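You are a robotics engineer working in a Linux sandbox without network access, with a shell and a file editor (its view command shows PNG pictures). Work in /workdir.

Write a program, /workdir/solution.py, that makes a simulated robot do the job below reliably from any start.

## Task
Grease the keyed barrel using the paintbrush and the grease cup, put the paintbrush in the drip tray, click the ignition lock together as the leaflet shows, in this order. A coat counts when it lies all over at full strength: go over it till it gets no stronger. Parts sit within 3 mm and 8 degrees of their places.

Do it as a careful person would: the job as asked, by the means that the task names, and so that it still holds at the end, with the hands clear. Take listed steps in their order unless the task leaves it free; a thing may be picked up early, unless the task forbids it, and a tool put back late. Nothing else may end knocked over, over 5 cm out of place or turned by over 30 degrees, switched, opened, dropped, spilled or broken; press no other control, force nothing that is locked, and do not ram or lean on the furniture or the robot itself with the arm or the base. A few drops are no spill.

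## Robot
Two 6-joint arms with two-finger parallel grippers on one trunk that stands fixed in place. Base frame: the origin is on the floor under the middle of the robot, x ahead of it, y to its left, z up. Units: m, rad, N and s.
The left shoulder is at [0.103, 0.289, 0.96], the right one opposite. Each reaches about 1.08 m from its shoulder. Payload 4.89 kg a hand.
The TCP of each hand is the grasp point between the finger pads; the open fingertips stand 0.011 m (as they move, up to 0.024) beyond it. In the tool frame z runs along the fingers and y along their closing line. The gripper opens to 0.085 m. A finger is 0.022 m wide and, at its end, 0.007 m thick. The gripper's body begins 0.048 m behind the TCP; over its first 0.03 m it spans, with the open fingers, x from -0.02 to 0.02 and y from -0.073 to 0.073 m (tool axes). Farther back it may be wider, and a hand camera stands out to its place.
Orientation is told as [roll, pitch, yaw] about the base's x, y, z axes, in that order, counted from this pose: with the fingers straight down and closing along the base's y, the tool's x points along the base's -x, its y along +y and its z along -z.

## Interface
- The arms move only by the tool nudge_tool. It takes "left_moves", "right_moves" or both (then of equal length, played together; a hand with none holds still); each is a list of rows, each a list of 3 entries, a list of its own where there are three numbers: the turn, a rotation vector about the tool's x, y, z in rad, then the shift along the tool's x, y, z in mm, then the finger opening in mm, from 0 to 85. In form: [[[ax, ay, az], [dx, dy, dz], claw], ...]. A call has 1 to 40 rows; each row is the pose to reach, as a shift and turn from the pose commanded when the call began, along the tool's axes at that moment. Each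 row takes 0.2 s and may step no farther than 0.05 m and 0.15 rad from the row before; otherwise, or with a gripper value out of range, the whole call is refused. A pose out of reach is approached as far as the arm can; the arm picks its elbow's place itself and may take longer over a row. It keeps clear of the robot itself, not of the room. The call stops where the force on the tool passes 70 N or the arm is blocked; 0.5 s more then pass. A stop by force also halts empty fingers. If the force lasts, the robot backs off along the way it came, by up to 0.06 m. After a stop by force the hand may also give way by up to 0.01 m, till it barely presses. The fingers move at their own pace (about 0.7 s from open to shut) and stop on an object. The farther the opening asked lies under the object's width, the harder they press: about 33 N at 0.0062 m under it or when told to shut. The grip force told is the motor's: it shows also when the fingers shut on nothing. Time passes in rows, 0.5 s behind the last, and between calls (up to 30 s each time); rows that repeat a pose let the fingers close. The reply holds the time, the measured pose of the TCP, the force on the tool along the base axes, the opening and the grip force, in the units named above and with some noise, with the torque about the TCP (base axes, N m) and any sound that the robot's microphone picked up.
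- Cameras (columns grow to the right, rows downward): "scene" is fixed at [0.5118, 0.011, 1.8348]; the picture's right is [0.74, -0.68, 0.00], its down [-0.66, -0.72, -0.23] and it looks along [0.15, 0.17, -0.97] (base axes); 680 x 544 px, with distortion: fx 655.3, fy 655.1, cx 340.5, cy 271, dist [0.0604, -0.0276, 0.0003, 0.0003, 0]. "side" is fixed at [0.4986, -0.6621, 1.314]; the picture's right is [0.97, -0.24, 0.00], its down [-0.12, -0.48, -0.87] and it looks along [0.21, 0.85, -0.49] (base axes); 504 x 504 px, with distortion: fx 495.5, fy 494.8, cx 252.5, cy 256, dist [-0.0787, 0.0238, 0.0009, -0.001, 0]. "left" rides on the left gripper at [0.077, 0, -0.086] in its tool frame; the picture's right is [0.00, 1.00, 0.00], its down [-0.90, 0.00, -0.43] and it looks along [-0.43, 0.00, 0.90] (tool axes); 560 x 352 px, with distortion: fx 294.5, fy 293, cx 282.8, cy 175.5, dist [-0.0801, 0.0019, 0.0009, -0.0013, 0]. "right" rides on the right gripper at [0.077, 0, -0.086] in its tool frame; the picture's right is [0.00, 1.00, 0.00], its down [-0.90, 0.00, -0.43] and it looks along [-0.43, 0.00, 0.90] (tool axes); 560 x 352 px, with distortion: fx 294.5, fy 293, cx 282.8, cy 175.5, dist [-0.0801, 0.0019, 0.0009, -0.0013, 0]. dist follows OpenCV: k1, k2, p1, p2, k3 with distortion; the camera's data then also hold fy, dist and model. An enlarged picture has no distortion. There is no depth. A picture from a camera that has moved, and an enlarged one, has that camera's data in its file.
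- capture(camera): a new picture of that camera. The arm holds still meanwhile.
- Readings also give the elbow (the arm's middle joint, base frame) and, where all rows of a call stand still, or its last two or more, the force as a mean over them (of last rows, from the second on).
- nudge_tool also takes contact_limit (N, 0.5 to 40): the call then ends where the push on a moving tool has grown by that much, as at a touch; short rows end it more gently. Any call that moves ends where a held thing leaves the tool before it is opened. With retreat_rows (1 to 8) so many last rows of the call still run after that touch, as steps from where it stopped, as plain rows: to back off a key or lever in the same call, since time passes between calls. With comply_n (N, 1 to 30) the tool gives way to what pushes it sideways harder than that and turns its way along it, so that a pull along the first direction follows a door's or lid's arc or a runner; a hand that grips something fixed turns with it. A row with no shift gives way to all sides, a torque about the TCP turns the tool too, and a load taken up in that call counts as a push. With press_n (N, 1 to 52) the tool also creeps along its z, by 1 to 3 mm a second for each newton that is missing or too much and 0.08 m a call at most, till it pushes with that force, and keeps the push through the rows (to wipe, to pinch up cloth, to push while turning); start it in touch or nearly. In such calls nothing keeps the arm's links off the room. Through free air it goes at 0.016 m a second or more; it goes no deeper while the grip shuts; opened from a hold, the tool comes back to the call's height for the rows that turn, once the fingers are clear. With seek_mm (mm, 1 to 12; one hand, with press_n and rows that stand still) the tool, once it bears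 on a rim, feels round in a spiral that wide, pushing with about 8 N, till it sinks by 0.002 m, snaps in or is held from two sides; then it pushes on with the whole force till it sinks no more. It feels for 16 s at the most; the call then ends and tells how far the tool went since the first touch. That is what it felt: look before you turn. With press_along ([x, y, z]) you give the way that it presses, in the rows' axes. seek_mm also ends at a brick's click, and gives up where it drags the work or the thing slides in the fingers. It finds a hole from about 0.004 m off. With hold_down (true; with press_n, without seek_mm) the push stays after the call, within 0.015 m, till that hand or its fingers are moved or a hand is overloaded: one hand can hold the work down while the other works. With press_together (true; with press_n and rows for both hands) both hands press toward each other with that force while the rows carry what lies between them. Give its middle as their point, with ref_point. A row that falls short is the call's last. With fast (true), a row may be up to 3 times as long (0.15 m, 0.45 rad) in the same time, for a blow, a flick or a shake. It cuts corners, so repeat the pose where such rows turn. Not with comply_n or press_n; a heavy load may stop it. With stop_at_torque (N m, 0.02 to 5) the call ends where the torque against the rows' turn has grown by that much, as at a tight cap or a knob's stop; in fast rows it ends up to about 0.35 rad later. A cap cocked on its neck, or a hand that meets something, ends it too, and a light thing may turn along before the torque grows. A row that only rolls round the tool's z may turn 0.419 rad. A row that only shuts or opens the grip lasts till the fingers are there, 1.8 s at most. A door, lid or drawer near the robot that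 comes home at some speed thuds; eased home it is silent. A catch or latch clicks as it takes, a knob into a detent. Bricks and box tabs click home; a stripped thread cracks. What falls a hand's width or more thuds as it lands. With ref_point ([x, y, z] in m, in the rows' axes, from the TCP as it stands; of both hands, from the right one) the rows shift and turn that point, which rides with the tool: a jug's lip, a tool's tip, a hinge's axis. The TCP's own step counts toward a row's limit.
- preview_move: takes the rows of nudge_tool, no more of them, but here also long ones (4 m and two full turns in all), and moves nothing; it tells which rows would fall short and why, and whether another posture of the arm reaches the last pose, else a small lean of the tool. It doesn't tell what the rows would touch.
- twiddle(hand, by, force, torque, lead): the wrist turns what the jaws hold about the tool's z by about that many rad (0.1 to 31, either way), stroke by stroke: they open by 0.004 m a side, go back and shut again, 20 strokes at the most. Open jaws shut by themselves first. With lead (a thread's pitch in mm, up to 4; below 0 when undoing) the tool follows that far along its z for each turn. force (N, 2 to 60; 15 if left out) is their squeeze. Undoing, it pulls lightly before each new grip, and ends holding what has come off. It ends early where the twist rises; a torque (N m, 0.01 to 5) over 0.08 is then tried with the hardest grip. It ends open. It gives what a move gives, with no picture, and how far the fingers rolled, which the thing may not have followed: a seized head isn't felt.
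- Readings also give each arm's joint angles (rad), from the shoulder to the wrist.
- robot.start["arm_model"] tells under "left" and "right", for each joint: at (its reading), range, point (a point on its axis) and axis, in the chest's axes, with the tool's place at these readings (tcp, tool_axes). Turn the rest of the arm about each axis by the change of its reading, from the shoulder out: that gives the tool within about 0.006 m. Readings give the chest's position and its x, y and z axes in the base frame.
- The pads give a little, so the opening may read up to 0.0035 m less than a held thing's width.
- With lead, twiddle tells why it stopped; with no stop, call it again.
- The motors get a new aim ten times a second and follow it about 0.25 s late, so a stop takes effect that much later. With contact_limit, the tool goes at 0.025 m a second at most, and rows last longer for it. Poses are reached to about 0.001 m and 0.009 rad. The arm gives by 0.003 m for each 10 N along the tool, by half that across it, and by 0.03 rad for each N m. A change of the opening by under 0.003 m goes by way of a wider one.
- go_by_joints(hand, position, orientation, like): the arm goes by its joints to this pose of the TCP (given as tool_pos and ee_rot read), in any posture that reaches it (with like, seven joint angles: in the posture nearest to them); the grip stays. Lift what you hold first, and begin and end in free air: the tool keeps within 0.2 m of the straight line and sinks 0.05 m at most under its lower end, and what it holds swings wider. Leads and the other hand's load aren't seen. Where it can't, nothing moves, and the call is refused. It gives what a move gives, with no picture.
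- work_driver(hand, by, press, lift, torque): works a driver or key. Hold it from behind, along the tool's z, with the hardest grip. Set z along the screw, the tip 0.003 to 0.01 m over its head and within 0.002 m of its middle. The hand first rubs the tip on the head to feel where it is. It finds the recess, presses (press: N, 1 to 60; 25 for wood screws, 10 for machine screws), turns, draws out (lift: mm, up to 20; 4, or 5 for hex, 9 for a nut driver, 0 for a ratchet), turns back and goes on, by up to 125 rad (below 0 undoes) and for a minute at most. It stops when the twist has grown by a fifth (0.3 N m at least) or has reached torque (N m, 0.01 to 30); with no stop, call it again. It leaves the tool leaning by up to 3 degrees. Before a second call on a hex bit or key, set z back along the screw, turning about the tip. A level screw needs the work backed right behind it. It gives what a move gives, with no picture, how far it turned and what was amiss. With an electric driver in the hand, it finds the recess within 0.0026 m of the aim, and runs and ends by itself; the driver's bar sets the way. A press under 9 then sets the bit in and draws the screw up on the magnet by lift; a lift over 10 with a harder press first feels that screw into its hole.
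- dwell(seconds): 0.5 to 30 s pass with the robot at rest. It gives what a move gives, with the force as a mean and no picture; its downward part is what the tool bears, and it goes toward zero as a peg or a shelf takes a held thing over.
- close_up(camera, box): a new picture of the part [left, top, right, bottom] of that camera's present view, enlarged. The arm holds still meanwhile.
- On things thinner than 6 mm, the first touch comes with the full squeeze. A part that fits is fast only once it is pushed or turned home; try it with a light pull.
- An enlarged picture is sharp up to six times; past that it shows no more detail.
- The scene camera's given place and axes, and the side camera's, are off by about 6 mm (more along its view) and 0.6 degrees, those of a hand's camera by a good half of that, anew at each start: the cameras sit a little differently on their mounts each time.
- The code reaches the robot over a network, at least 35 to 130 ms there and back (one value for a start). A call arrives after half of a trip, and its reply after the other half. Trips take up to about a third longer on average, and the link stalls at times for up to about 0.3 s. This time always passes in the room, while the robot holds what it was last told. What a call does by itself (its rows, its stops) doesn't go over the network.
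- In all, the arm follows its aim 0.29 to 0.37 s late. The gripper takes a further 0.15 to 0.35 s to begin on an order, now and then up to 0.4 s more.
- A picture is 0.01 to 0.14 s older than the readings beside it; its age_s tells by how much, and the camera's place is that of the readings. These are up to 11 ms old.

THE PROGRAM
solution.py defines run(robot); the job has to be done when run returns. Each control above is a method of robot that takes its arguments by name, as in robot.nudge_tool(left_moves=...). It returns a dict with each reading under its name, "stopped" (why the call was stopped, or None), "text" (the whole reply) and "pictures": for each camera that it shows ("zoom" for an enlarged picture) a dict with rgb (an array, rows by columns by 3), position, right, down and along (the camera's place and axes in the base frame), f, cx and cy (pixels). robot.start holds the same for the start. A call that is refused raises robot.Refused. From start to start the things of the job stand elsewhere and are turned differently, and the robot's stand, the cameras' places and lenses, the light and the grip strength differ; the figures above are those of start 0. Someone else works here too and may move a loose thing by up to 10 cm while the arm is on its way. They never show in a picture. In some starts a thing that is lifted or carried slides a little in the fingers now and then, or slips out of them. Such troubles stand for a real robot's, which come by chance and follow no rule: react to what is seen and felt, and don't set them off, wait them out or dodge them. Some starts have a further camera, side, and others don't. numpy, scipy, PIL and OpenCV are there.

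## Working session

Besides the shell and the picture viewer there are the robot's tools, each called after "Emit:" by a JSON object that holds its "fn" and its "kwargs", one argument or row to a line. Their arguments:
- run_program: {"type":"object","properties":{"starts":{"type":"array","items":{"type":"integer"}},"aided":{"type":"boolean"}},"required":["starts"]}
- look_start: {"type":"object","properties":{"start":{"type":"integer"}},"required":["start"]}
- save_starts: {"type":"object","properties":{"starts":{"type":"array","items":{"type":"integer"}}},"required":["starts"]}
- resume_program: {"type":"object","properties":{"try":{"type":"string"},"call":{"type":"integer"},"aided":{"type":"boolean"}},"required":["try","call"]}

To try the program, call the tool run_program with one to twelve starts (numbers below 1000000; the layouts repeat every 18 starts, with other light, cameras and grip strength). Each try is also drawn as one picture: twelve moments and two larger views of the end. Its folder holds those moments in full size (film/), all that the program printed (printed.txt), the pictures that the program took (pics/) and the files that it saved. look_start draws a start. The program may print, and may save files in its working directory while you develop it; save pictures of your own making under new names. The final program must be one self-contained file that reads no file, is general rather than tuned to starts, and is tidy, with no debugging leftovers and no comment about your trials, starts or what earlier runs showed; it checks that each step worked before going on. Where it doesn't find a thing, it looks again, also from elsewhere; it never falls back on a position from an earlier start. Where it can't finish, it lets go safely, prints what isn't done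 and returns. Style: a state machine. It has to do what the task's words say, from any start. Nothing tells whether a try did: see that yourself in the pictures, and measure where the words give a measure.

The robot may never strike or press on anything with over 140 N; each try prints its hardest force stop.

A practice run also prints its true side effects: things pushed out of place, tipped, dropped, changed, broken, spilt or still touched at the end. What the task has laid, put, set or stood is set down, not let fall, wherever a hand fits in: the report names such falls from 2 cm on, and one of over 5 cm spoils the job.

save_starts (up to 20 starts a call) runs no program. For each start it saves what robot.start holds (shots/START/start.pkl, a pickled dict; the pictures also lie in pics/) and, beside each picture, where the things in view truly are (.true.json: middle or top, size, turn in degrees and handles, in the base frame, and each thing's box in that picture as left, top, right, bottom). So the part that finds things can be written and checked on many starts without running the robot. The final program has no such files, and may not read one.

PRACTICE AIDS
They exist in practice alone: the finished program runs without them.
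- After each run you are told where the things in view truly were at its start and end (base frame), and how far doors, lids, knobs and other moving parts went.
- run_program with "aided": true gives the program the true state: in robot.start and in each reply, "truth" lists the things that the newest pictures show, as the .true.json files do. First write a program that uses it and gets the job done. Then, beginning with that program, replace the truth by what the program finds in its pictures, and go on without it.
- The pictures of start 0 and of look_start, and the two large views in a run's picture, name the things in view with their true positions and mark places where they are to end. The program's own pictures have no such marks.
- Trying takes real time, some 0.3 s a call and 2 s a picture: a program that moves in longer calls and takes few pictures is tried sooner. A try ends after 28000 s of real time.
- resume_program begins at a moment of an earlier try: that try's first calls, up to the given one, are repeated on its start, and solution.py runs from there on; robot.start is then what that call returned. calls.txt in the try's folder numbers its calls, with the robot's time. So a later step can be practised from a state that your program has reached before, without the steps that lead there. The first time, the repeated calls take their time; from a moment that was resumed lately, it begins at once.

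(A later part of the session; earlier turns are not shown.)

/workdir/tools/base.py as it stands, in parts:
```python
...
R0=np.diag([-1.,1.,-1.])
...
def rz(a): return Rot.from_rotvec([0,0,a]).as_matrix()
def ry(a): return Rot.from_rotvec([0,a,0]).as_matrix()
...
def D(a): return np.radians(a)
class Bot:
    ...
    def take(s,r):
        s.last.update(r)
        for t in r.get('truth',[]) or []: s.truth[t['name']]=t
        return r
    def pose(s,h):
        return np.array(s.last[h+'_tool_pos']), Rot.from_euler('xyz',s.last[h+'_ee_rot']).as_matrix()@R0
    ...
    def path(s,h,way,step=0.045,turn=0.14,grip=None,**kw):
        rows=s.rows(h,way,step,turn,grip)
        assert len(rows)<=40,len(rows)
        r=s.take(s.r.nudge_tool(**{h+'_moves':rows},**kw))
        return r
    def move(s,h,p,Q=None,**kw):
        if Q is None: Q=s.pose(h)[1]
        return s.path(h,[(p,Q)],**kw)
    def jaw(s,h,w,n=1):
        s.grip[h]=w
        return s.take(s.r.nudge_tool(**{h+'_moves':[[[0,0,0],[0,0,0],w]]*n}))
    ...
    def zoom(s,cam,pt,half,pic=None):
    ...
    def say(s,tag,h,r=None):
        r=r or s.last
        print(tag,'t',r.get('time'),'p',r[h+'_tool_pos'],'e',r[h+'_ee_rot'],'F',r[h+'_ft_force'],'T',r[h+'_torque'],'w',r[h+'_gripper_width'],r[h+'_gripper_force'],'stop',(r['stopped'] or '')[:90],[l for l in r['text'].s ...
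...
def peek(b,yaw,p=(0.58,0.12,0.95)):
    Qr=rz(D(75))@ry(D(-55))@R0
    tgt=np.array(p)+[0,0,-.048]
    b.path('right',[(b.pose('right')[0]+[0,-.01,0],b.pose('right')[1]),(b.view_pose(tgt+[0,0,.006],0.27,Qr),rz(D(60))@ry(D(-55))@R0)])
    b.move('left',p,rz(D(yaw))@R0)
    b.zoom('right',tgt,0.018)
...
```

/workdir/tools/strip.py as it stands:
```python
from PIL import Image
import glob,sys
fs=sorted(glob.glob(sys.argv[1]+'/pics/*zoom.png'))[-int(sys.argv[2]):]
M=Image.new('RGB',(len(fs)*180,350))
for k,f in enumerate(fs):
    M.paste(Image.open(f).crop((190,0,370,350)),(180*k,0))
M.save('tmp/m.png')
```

View /workdir/tmp/m.png

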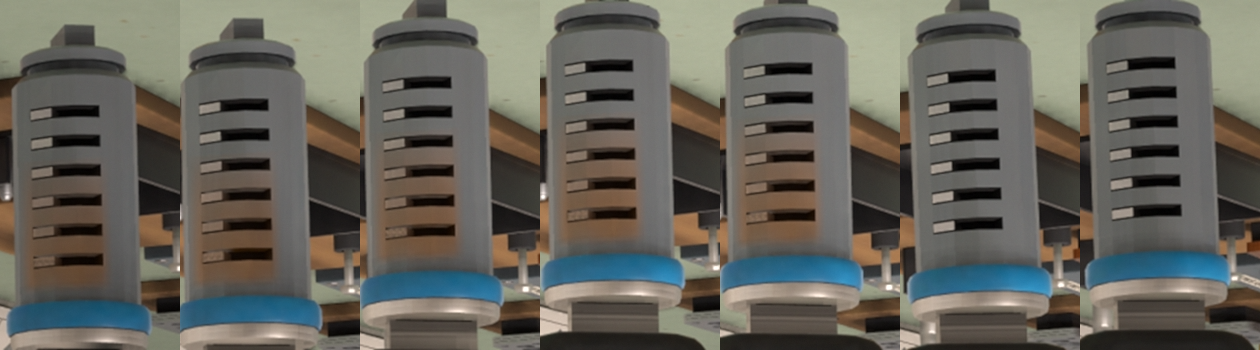

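```bash
cd /workdir; tail -1 runs/013_start0/calls.txt; cat > tools/e4.py <<'EOF'
def run(robot):
    b=Bot(robot); h='right'
    Q=rz(D(90))@ry(D(-30))@R0
    tip=np.array([-0.1050324627652271, -0.0006530933982338966, 0.0756260222045584])
    fw=(Q.T@[0,1,0]).tolist()
    P=[0.58,0.12,0.95]
    def go(z,y=0.111):
        t=np.array([0.58,y,z])
        b.path(h,[(t-[0,.015,0]-Q@tip,Q),(t-Q@tip,Q)])
    def press():
        b.take(robot.nudge_tool(right_moves=[[[0,0,0],[0,0,0],0]]*20,press_n=1,press_along=fw,hold_down=True)); b.say('press',h)
    def turn(*ys):
        for y in ys: b.move('left',P,rz(D(y))@R0)
    def dip():
        Qd=rz(D(90))@ry(D(20))@R0
        b.move('left',[0.58,0.25,0.95])
        c=np.array([0.761,-0.115,0.83])
        b.path(h,[(c+[0,0,.06]-Qd@tip,Qd),(c-[0,0,.04]-Qd@tip,Qd)])
        b.move(h,c-[0,0,.065]-Qd@tip,Qd,step=.002,contact_limit=1.5); b.say('dip',h)
        b.take(robot.dwell(seconds=1))
        b.path(h,[(c+[0,0,.06]-Qd@tip,Qd),(np.array([0.58,.09,.9])-Q@tip,Q)])
        b.move('left',P)
        b.zoom('left',[0.58,.095,.9],.02)
    go(.9,.1); b.zoom('left',[0.58,.095,.9],.02)
    dip()
    turn(130); go(.897); press(); turn(178,130,178,130); peek(b,145)
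    turn(50,-50); go(.897); press(); turn(50,-50); peek(b,-35)
    turn(-50); go(.891); press(); turn(50,-50,50,-50); peek(b,-35)
    dip()
    turn(-50); go(.891); press(); turn(50,-50,50,-50); peek(b,-35)
    turn(-50); go(.901); press(); turn(50,-50,50,-50); peek(b,-35)
EOF
cat tools/base.py tools/e4.py > solution.py
```

```text
154 266.2 s close_up
```

Emit:
{"fn": "resume_program", "kwargs": {
  "try": "013_start0",
  "call": 154
}}

```text
start 0: the program ran to its end; ended at 410 s after 65 calls; force stops 0; side effects: ig barrel is still touched; ig brush is still touched; picture: runs/014_start0/film.png
truly, at the start (base frame, m): paintbrush middle [0.641, 0.006, 0.765], turned 90.0 degrees; keyed barrel middle [0.819, 0.29, 0.778], turned 135.0 degrees; grease cup middle [0.761, -0.115, 0.766], turned 47.0 degrees; drip tray top [0.868, -0.007, 0.744], turned -90.0 degrees; switch base middle [0.582, -0.072, 0.752], turned -4.0 degrees; contact rotor middle [0.643, 0.351, 0.749], turned -116.0 degrees; detent ring middle [0.758, 0.38, 0.744], turned 26.0 degrees; ignition housing middle [0.762, 0.227, 0.769], turned 152.0 degrees; face cap middle [0.685, 0.088, 0.745], turned 173.0 degrees
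truly, at the end (base frame, m): paintbrush middle [0.543, -0.023, 0.956], turned 59.0 degrees; keyed barrel middle [0.581, 0.12, 0.909], turned 55.0 degrees; grease cup middle [0.761, -0.113, 0.766], turned 47.0 degrees; drip tray top [0.868, -0.007, 0.744], turned -90.0 degrees; switch base middle [0.582, -0.072, 0.752], turned -4.0 degrees; contact rotor middle [0.643, 0.351, 0.749], turned -116.0 degrees; detent ring middle [0.758, 0.38, 0.744], turned 26.0 degrees; ignition housing middle [0.762, 0.227, 0.769], turned 152.0 degrees; face cap middle [0.685, 0.088, 0.745], turned 173.0 degrees; drip tray middle [0.868, -0.007, 0.747], turned -90.0 degrees; black lever middle [0.866, 0.401, 0.759], turned -90.0 degrees
dip t 274.5 p [0.7598, -0.1862, 0.8795] e [0.003, 0.348, 1.571] F [-0.7, -0.2, 1.3] T [0.01, 0.07, -0.03] w 0.0064 31.9 stop stopped in row 11 (right hand): the force on the tool changed by as much as was asked; the []
press t 287.6 p [0.58, -0.0141, 0.9088] e [-0.004, -0.522, 1.574] F [0.5, -1.0, -0.8] T [0.0, 0.01, -0.04] w 0.0064 32.0 stop  []
press t 310.8 p [0.5795, -0.0187, 0.9113] e [0.002, -0.529, 1.571] F [0.0, -1.2, -1.2] T [0.02, 0.01, 0.03] w 0.0064 31.7 stop  []
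press t 329.0 p [0.5796, -0.0164, 0.9036] e [-0.005, -0.519, 1.576] F [0.2, 0.6, -1.2] T [-0.16, -0.01, -0.02] w 0.0066 31.0 stop  []
dip t 354.3 p [0.7613, -0.1891, 0.8714] e [-0.005, 0.347, 1.566] F [-0.1, 0.0, 0.3] T [-0.01, 0.01, -0.02] w 0.0066 31.3 stop  []
press t 367.4 p [0.5806, -0.015, 0.9028] e [0.0, -0.527, 1.573] F [-1.9, -1.0, -0.8] T [0.03, -0.01, 0.11] w 0.0066 31.8 stop  []
press t 392.8 p [0.5799, -0.0208, 0.9151] e [-0.009, -0.527, 1.578] F [-0.4, -0.5, 0.9] T [0.14, -0.02, 0.12] w 0.0066 32.1 stop  []
```

```bash
cd /workdir; python3 tools/strip.py runs/014_start0 8
```

```text
(no output)
```

View /workdir/tmp/m.png

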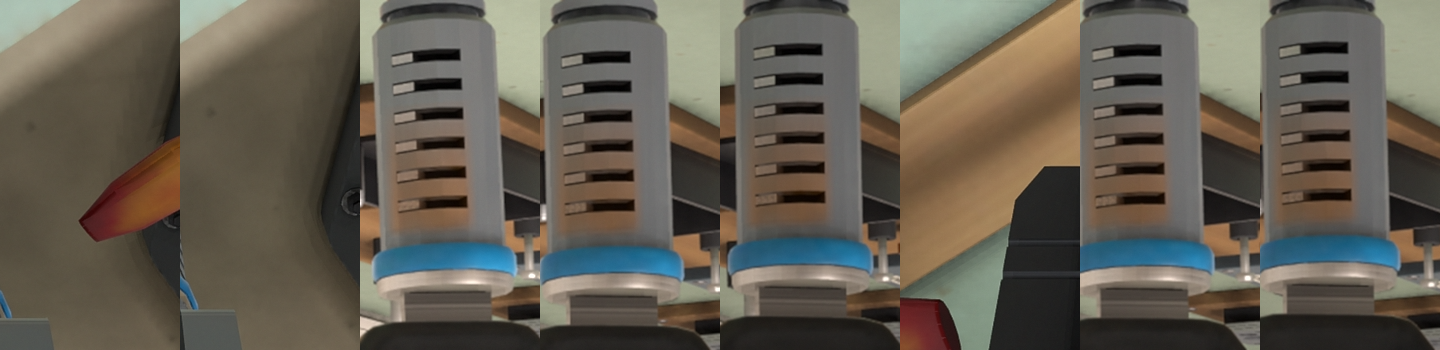

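```bash
cd /workdir
cat > tools/coat.py <<'EOF'
from PIL import Image
import glob,sys,numpy as np
fs=sorted(glob.glob(sys.argv[1]+'/pics/*zoom.png'))[-int(sys.argv[2]):]
M=Image.new('RGB',(len(fs)*150,300))
for k,f in enumerate(fs):
    im=np.array(Image.open(f).convert('RGB')).astype(float)
    m=(im[...,2]-im[...,0]>50)&(im[...,1]-im[...,0]>30); m[:,:170]=0; m[:,390:]=0; m[:200]=0
    ys,xs=np.nonzero(m); x0,x1=np.percentile(xs,[0.5,99.5]); cx=(x0+x1)/2; s=(x1-x0)/15.2
    cy=np.median(ys[abs(xs-cx)<8])
    out=[]
    for d in 3.6+3.05*np.arange(7):
        y=int(cy-d*s*0.97); x=int(cx-0.5*s-d*.12)
        c=np.median(im[y-3:y+4,x-15:x+15].reshape(-1,3),0); out.append((c[0]-c[2])/c.sum()*300)
    print(f[-12:],np.round(out).astype(int))
    M.paste(Image.open(f).crop((int(cx)-75,int(cy)-270,int(cx)+75,int(cy)+30)),(150*k,0))
M.save('tmp/m.png')
EOF
python3 tools/coat.py runs/013_start0 7;python3 tools/coat.py runs/014_start0 2; python3 tools/coat.py runs/012_start0 4
cat > tools/e5.py <<'EOF'
def run(robot):
    b=Bot(robot); h='right'
    b.move('left',[0.58,0.25,0.95],R0)
    Q=rz(D(90))@ry(D(-30))@R0
    g=np.array([0.641,0.045,0.765]); p=g-Q[:,2]*0.015
    b.path(h,[(b.pose(h)[0]+[0,0,.05],Q),(p+[0,0,.1],Q)],grip=24)
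    b.move(h,p,Q); b.move(h,p,Q); b.say('at',h)
    b.jaw(h,0); b.say('grip',h)
    p0,Q0=b.pose(h)
    tip=Q0.T@(np.array([0.641,0.1365,0.765])-p0); print('tip',tip.tolist())
    b.move(h,p+[0,0,.15],Q)
    fw=(Q.T@[0,1,0]).tolist()
    P=[0.58,0.12,0.95]
    def go(d,y=0.1115):
        z=b.truth['keyed barrel']['centre'][2]+0.0012-d/1000
        t=np.array([0.58,y,z])
        b.path(h,[(t-[0,.015,0]-Q@tip,Q),(t-Q@tip,Q)])
    def press(n=12):
        b.take(robot.nudge_tool(right_moves=[[[0,0,0],[0,0,0],0]]*n,press_n=1,press_along=fw,hold_down=True)); b.say('press',h)
    def turn(*ys):
        for y in ys: b.move('left',P,rz(D(y))@R0)
    def dip():
        Qd=rz(D(90))@ry(D(42))@R0
        b.move('left',[0.58,0.25,0.95])
        c=np.array([0.761,-0.115,0.83])
        b.path(h,[(c+[0,0,.06]-Qd@tip,Qd),(c-[0,0,.045]-Qd@tip,Qd)])
        b.move(h,c-[0,0,.06]-Qd@tip,Qd,step=.001,contact_limit=1.5); b.say('dip',h)
        b.path(h,[(c+[0,0,.06]-Qd@tip,Qd),(np.array([0.58,.09,.9])-Q@tip,Q)])
        b.move('left',P)
    dip(); peek(b,-35)
    turn(0); go(13); press(25); b.take(robot.dwell(seconds=5)); b.say('dw',h); peek(b,-35)
    for k in range(3):
        turn(-45); go(13); press(); turn(45); b.say('turned',h); peek(b,-35)
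    for k in range(3):
        turn(-45); go(13); press(); turn(45,-45,45); b.say('turned',h);peek(b,-35)
    turn(-45); go(21); press(); turn(45,-45,45); b.say('turned',h);peek(b,-35)
    dip()
    turn(-45); go(13); press(); turn(45,-45,45); b.say('turned',h);peek(b,-35)
    turn(-45); go(21); press(); turn(45,-45,45); b.say('turned',h);peek(b,-35)
    print(b.truth['paintbrush'])
EOF
cat tools/base.py tools/e5.py > solution.py
```

```text
124_zoom.png [ 54  51 122 120  29   5   3]
133_zoom.png [ 54  99 110 112  28   4   5]
143_zoom.png [ 53  62  79 112  62   4   3]
156_zoom.png [ 50  54  67 118  90   6   3]
168_zoom.png [ 53  57  55 103  90   4   2]
179_zoom.png [ 5 11 31 30 23  3  3]
190_zoom.png [ 6 12 21 30  0  7  4]
253_zoom.png [ 52  61  56 120  79   5   2]
264_zoom.png [53 54 64 93 79  6  2]
167_zoom.png [ 51  60 116 103  46  42  57]
169_zoom.png [4 4 3 3 3 3 3]
172_zoom.png [5 4 4 4 3 3 4]
175_zoom.png [ 6 11 10 23 21  2  3]
```

Emit:
{"fn": "resume_program", "kwargs": {
  "try": "004_start0",
  "call": 60,
  "aided": true
}}

```text
start 0: the program ran to its end; ended at 305 s after 101 calls; force stops 0; side effects: ig barrel is still touched; ig brush is still touched; picture: runs/015_start0/film.png
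truly, at the start (base frame, m): paintbrush middle [0.641, 0.006, 0.765], turned 90.0 degrees; keyed barrel middle [0.819, 0.29, 0.778], turned 135.0 degrees; grease cup middle [0.761, -0.115, 0.766], turned 47.0 degrees; drip tray top [0.868, -0.007, 0.744], turned -90.0 degrees; switch base middle [0.582, -0.072, 0.752], turned -4.0 degrees; contact rotor middle [0.643, 0.351, 0.749], turned -116.0 degrees; detent ring middle [0.758, 0.38, 0.744], turned 26.0 degrees; ignition housing middle [0.762, 0.227, 0.769], turned 152.0 degrees; face cap middle [0.685, 0.088, 0.745], turned 173.0 degrees
truly, at the end (base frame, m): paintbrush middle [0.53, -0.045, 0.941], turned 60.0 degrees; keyed barrel middle [0.581, 0.12, 0.913], turned 55.0 degrees; grease cup middle [0.761, -0.115, 0.766], turned 47.0 degrees; drip tray top [0.868, -0.007, 0.744], turned -90.0 degrees; switch base middle [0.582, -0.072, 0.752], turned -4.0 degrees; contact rotor middle [0.643, 0.351, 0.749], turned -116.0 degrees; detent ring middle [0.758, 0.38, 0.744], turned 26.0 degrees; ignition housing middle [0.762, 0.227, 0.769], turned 152.0 degrees; face cap middle [0.685, 0.088, 0.745], turned 173.0 degrees; drip tray middle [0.868, -0.007, 0.747], turned -90.0 degrees; black lever middle [0.866, 0.401, 0.759], turned -90.0 degrees
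03, -0.02] w 0.0073 32.8 stop  []
press t 143.7 p [0.5776, 0.0147, 0.9121] e [0.003, -0.527, 1.572] F [-0.9, -2.8, 0.2] T [-0.01, -0.01, -0.01] w 0.0073 32.6 stop  []
turned t 147.0 p [0.5778, 0.016, 0.9119] e [0.002, -0.527, 1.572] F [-0.1, -0.7, -0.3] T [0.01, -0.02, -0.03] w 0.0073 32.2 stop  []
press t 158.3 p [0.5793, 0.0159, 0.9148] e [0.002, -0.52, 1.567] F [0.0, -1.6, -0.4] T [0.02, -0.01, 0.01] w 0.0073 32.5 stop  []
turned t 161.7 p [0.5797, 0.0139, 0.9149] e [0.002, -0.52, 1.567] F [0.1, -2.2, 0.1] T [-0.06, -0.02, -0.03] w 0.0073 32.4 stop  []
press t 173.0 p [0.5798, 0.0152, 0.9167] e [0.002, -0.527, 1.573] F [0.0, -0.5, 0.3] T [-0.01, -0.01, 0.01] w 0.0073 33.2 stop  []
turned t 182.6 p [0.5795, 0.0156, 0.9164] e [0.0, -0.527, 1.573] F [0.2, -0.1, 0.3] T [-0.02, 0.01, 0.0] w 0.0073 32.5 stop  []
press t 194.0 p [0.5796, 0.0154, 0.9132] e [-0.002, -0.523, 1.572] F [-0.1, -1.1, 0.0] T [0.06, 0.02, -0.05] w 0.0073 32.4 stop  []
turned t 203.6 p [0.5799, 0.0153, 0.9131] e [-0.002, -0.522, 1.571] F [0.8, -0.6, -0.2] T [-0.02, -0.01, -0.05] w 0.0067 32.7 stop  []
press t 215.0 p [0.5801, 0.015, 0.9156] e [0.005, -0.525, 1.569] F [-0.2, -1.5, -0.8] T [0.03, 0.0, 0.04] w 0.0067 31.7 stop  []
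turned t 224.6 p [0.5808, 0.0148, 0.916] e [0.003, -0.527, 1.566] F [0.1, -1.5, 0.4] T [0.02, 0.01, -0.08] w 0.0067 32.2 stop  []
press t 236.1 p [0.5791, 0.0153, 0.9065] e [-0.004, -0.525, 1.565] F [-0.1, -2.6, -0.6] T [-0.03, -0.02, -0.1] w 0.0067 32.7 stop  []
turned t 245.7 p [0.5795, 0.0151, 0.9067] e [-0.002, -0.527, 1.569] F [0.9, -0.1, 0.4] T [-0.01, -0.02, -0.04] w 0.0067 32.0 stop  []
dip t 259.1 p [0.7596, -0.1325, 0.8764] e [-0.005, 0.731, 1.567] F [0.9, 0.7, -0.9] T [0.01, 0.01, -0.01] w 0.0067 32.7 stop stopped in row 10 (right hand): the force on the tool changed by as much as was asked; the []
press t 269.3 p [0.5795, 0.014, 0.9134] e [-0.002, -0.524, 1.574] F [0.5, -0.5, 0.5] T [-0.03, 0.02, -0.03] w 0.0067 32.2 stop  []
turned t 278.9 p [0.5791, 0.0151, 0.9135] e [-0.002, -0.524, 1.565] F [0.2, -0.7, 0.7] T [-0.01, 0.0, -0.03] w 0.0067 32.6 stop  []
press t 290.2 p [0.5792, 0.0134, 0.9068] e [0.0, -0.526, 1.567] F [-0.1, -0.7, -0.2] T [-0.03, 0.04, 0.05] w 0.0067 32.4 stop  []
turned t 299.8 p [0.5791, 0.0142, 0.9067] e [0.0, -0.527, 1.565] F [-0.7, -0.1, 0.0] T [0.01, -0.01, -0.04] w 0.0067 32.2 stop  []
{'name': 'paintbrush', 'centre': [0.53, -0.045, 0.941], 'size': [0.261, 0.011, 0.008], 'yaw': 60.0, 'tilt': 46, 'foot_top_z': [0.877, 1.004]}
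```

```bash
cd /workdir; python3 tools/coat.py runs/015_start0 11
```

```text
093_zoom.png [ 5 13 21 60 27  4  3]
103_zoom.png [5 8 0 0 6 5 3]
112_zoom.png [23 48 86 90 60  4  3]
120_zoom.png [ 26  71 115  90  14   3   3]
129_zoom.png [ 53  97 146 131  84   4   3]
140_zoom.png [ 53 117 118 106  69   4   3]
151_zoom.png [ 53 105 129 129  96  14  17]
161_zoom.png [ 51 106 144 106  96  14  17]
172_zoom.png [ 51 129 129 141  59  44  57]
188_zoom.png [ 55 107 102 145 120  45  58]
198_zoom.png [ 51 115 117 140  61  42  58]
```

View /workdir/tmp/m.png

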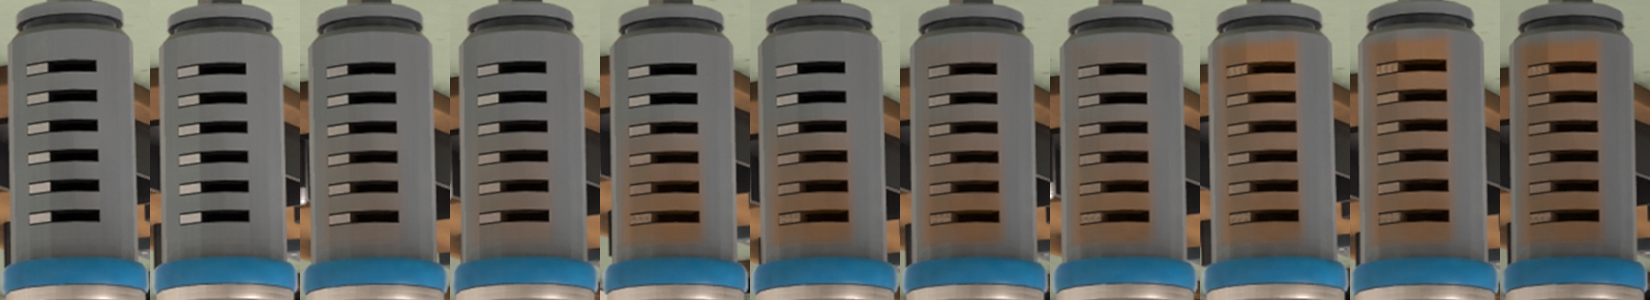

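```bash
cd /workdir
cat > tools/rect.py <<'EOF'
import sys,json,numpy as np,cv2
def rect(f,c,half,z,s):
    J=json.load(open(f.replace('.png','.json'))); im=cv2.imread(f)
    n=int(2*half*s); g=(np.arange(n)/s-half)/1000
    X,Y=np.meshgrid(c[0]+g,c[1]+g,indexing='ij')
    d=np.stack([X,Y,0*X+z],-1)-J['position']; w=d@J['along']
    o=cv2.remap(im,(J['cx']+J['f']*(d@J['right'])/w).astype('f4'),(J['cy']+J['f']*(d@J['down'])/w).astype('f4'),cv2.INTER_CUBIC)
    for k in range(-half//10*10,half+1,10):
        p=int((k+half)*s)
        for q in range(-half//10*10,half+1,10):
            cv2.drawMarker(o,(p,int((q+half)*s)),(0,0,255),cv2.MARKER_CROSS,5)
    return o
if __name__=='__main__':
    P='runs/003_start0/pics/'
    a=rect(P+'055_zoom.png',(0.765,0.076),50,0.750,7); b=rect(P+'055_zoom.png',(0.765,0.076),50,0.758,7)
    c=rect(P+'010_zoom.png',(0.762,0.23),35,0.762,10); d=rect(P+'040_zoom.png',(0.582,-0.068),35,0.755,10)
    cv2.imwrite('tmp/m.png',np.vstack([np.hstack([a,b]),np.hstack([c,d])]))
EOF
python3 tools/rect.py
```

```text
(no output)
```

View /workdir/tmp/m.png

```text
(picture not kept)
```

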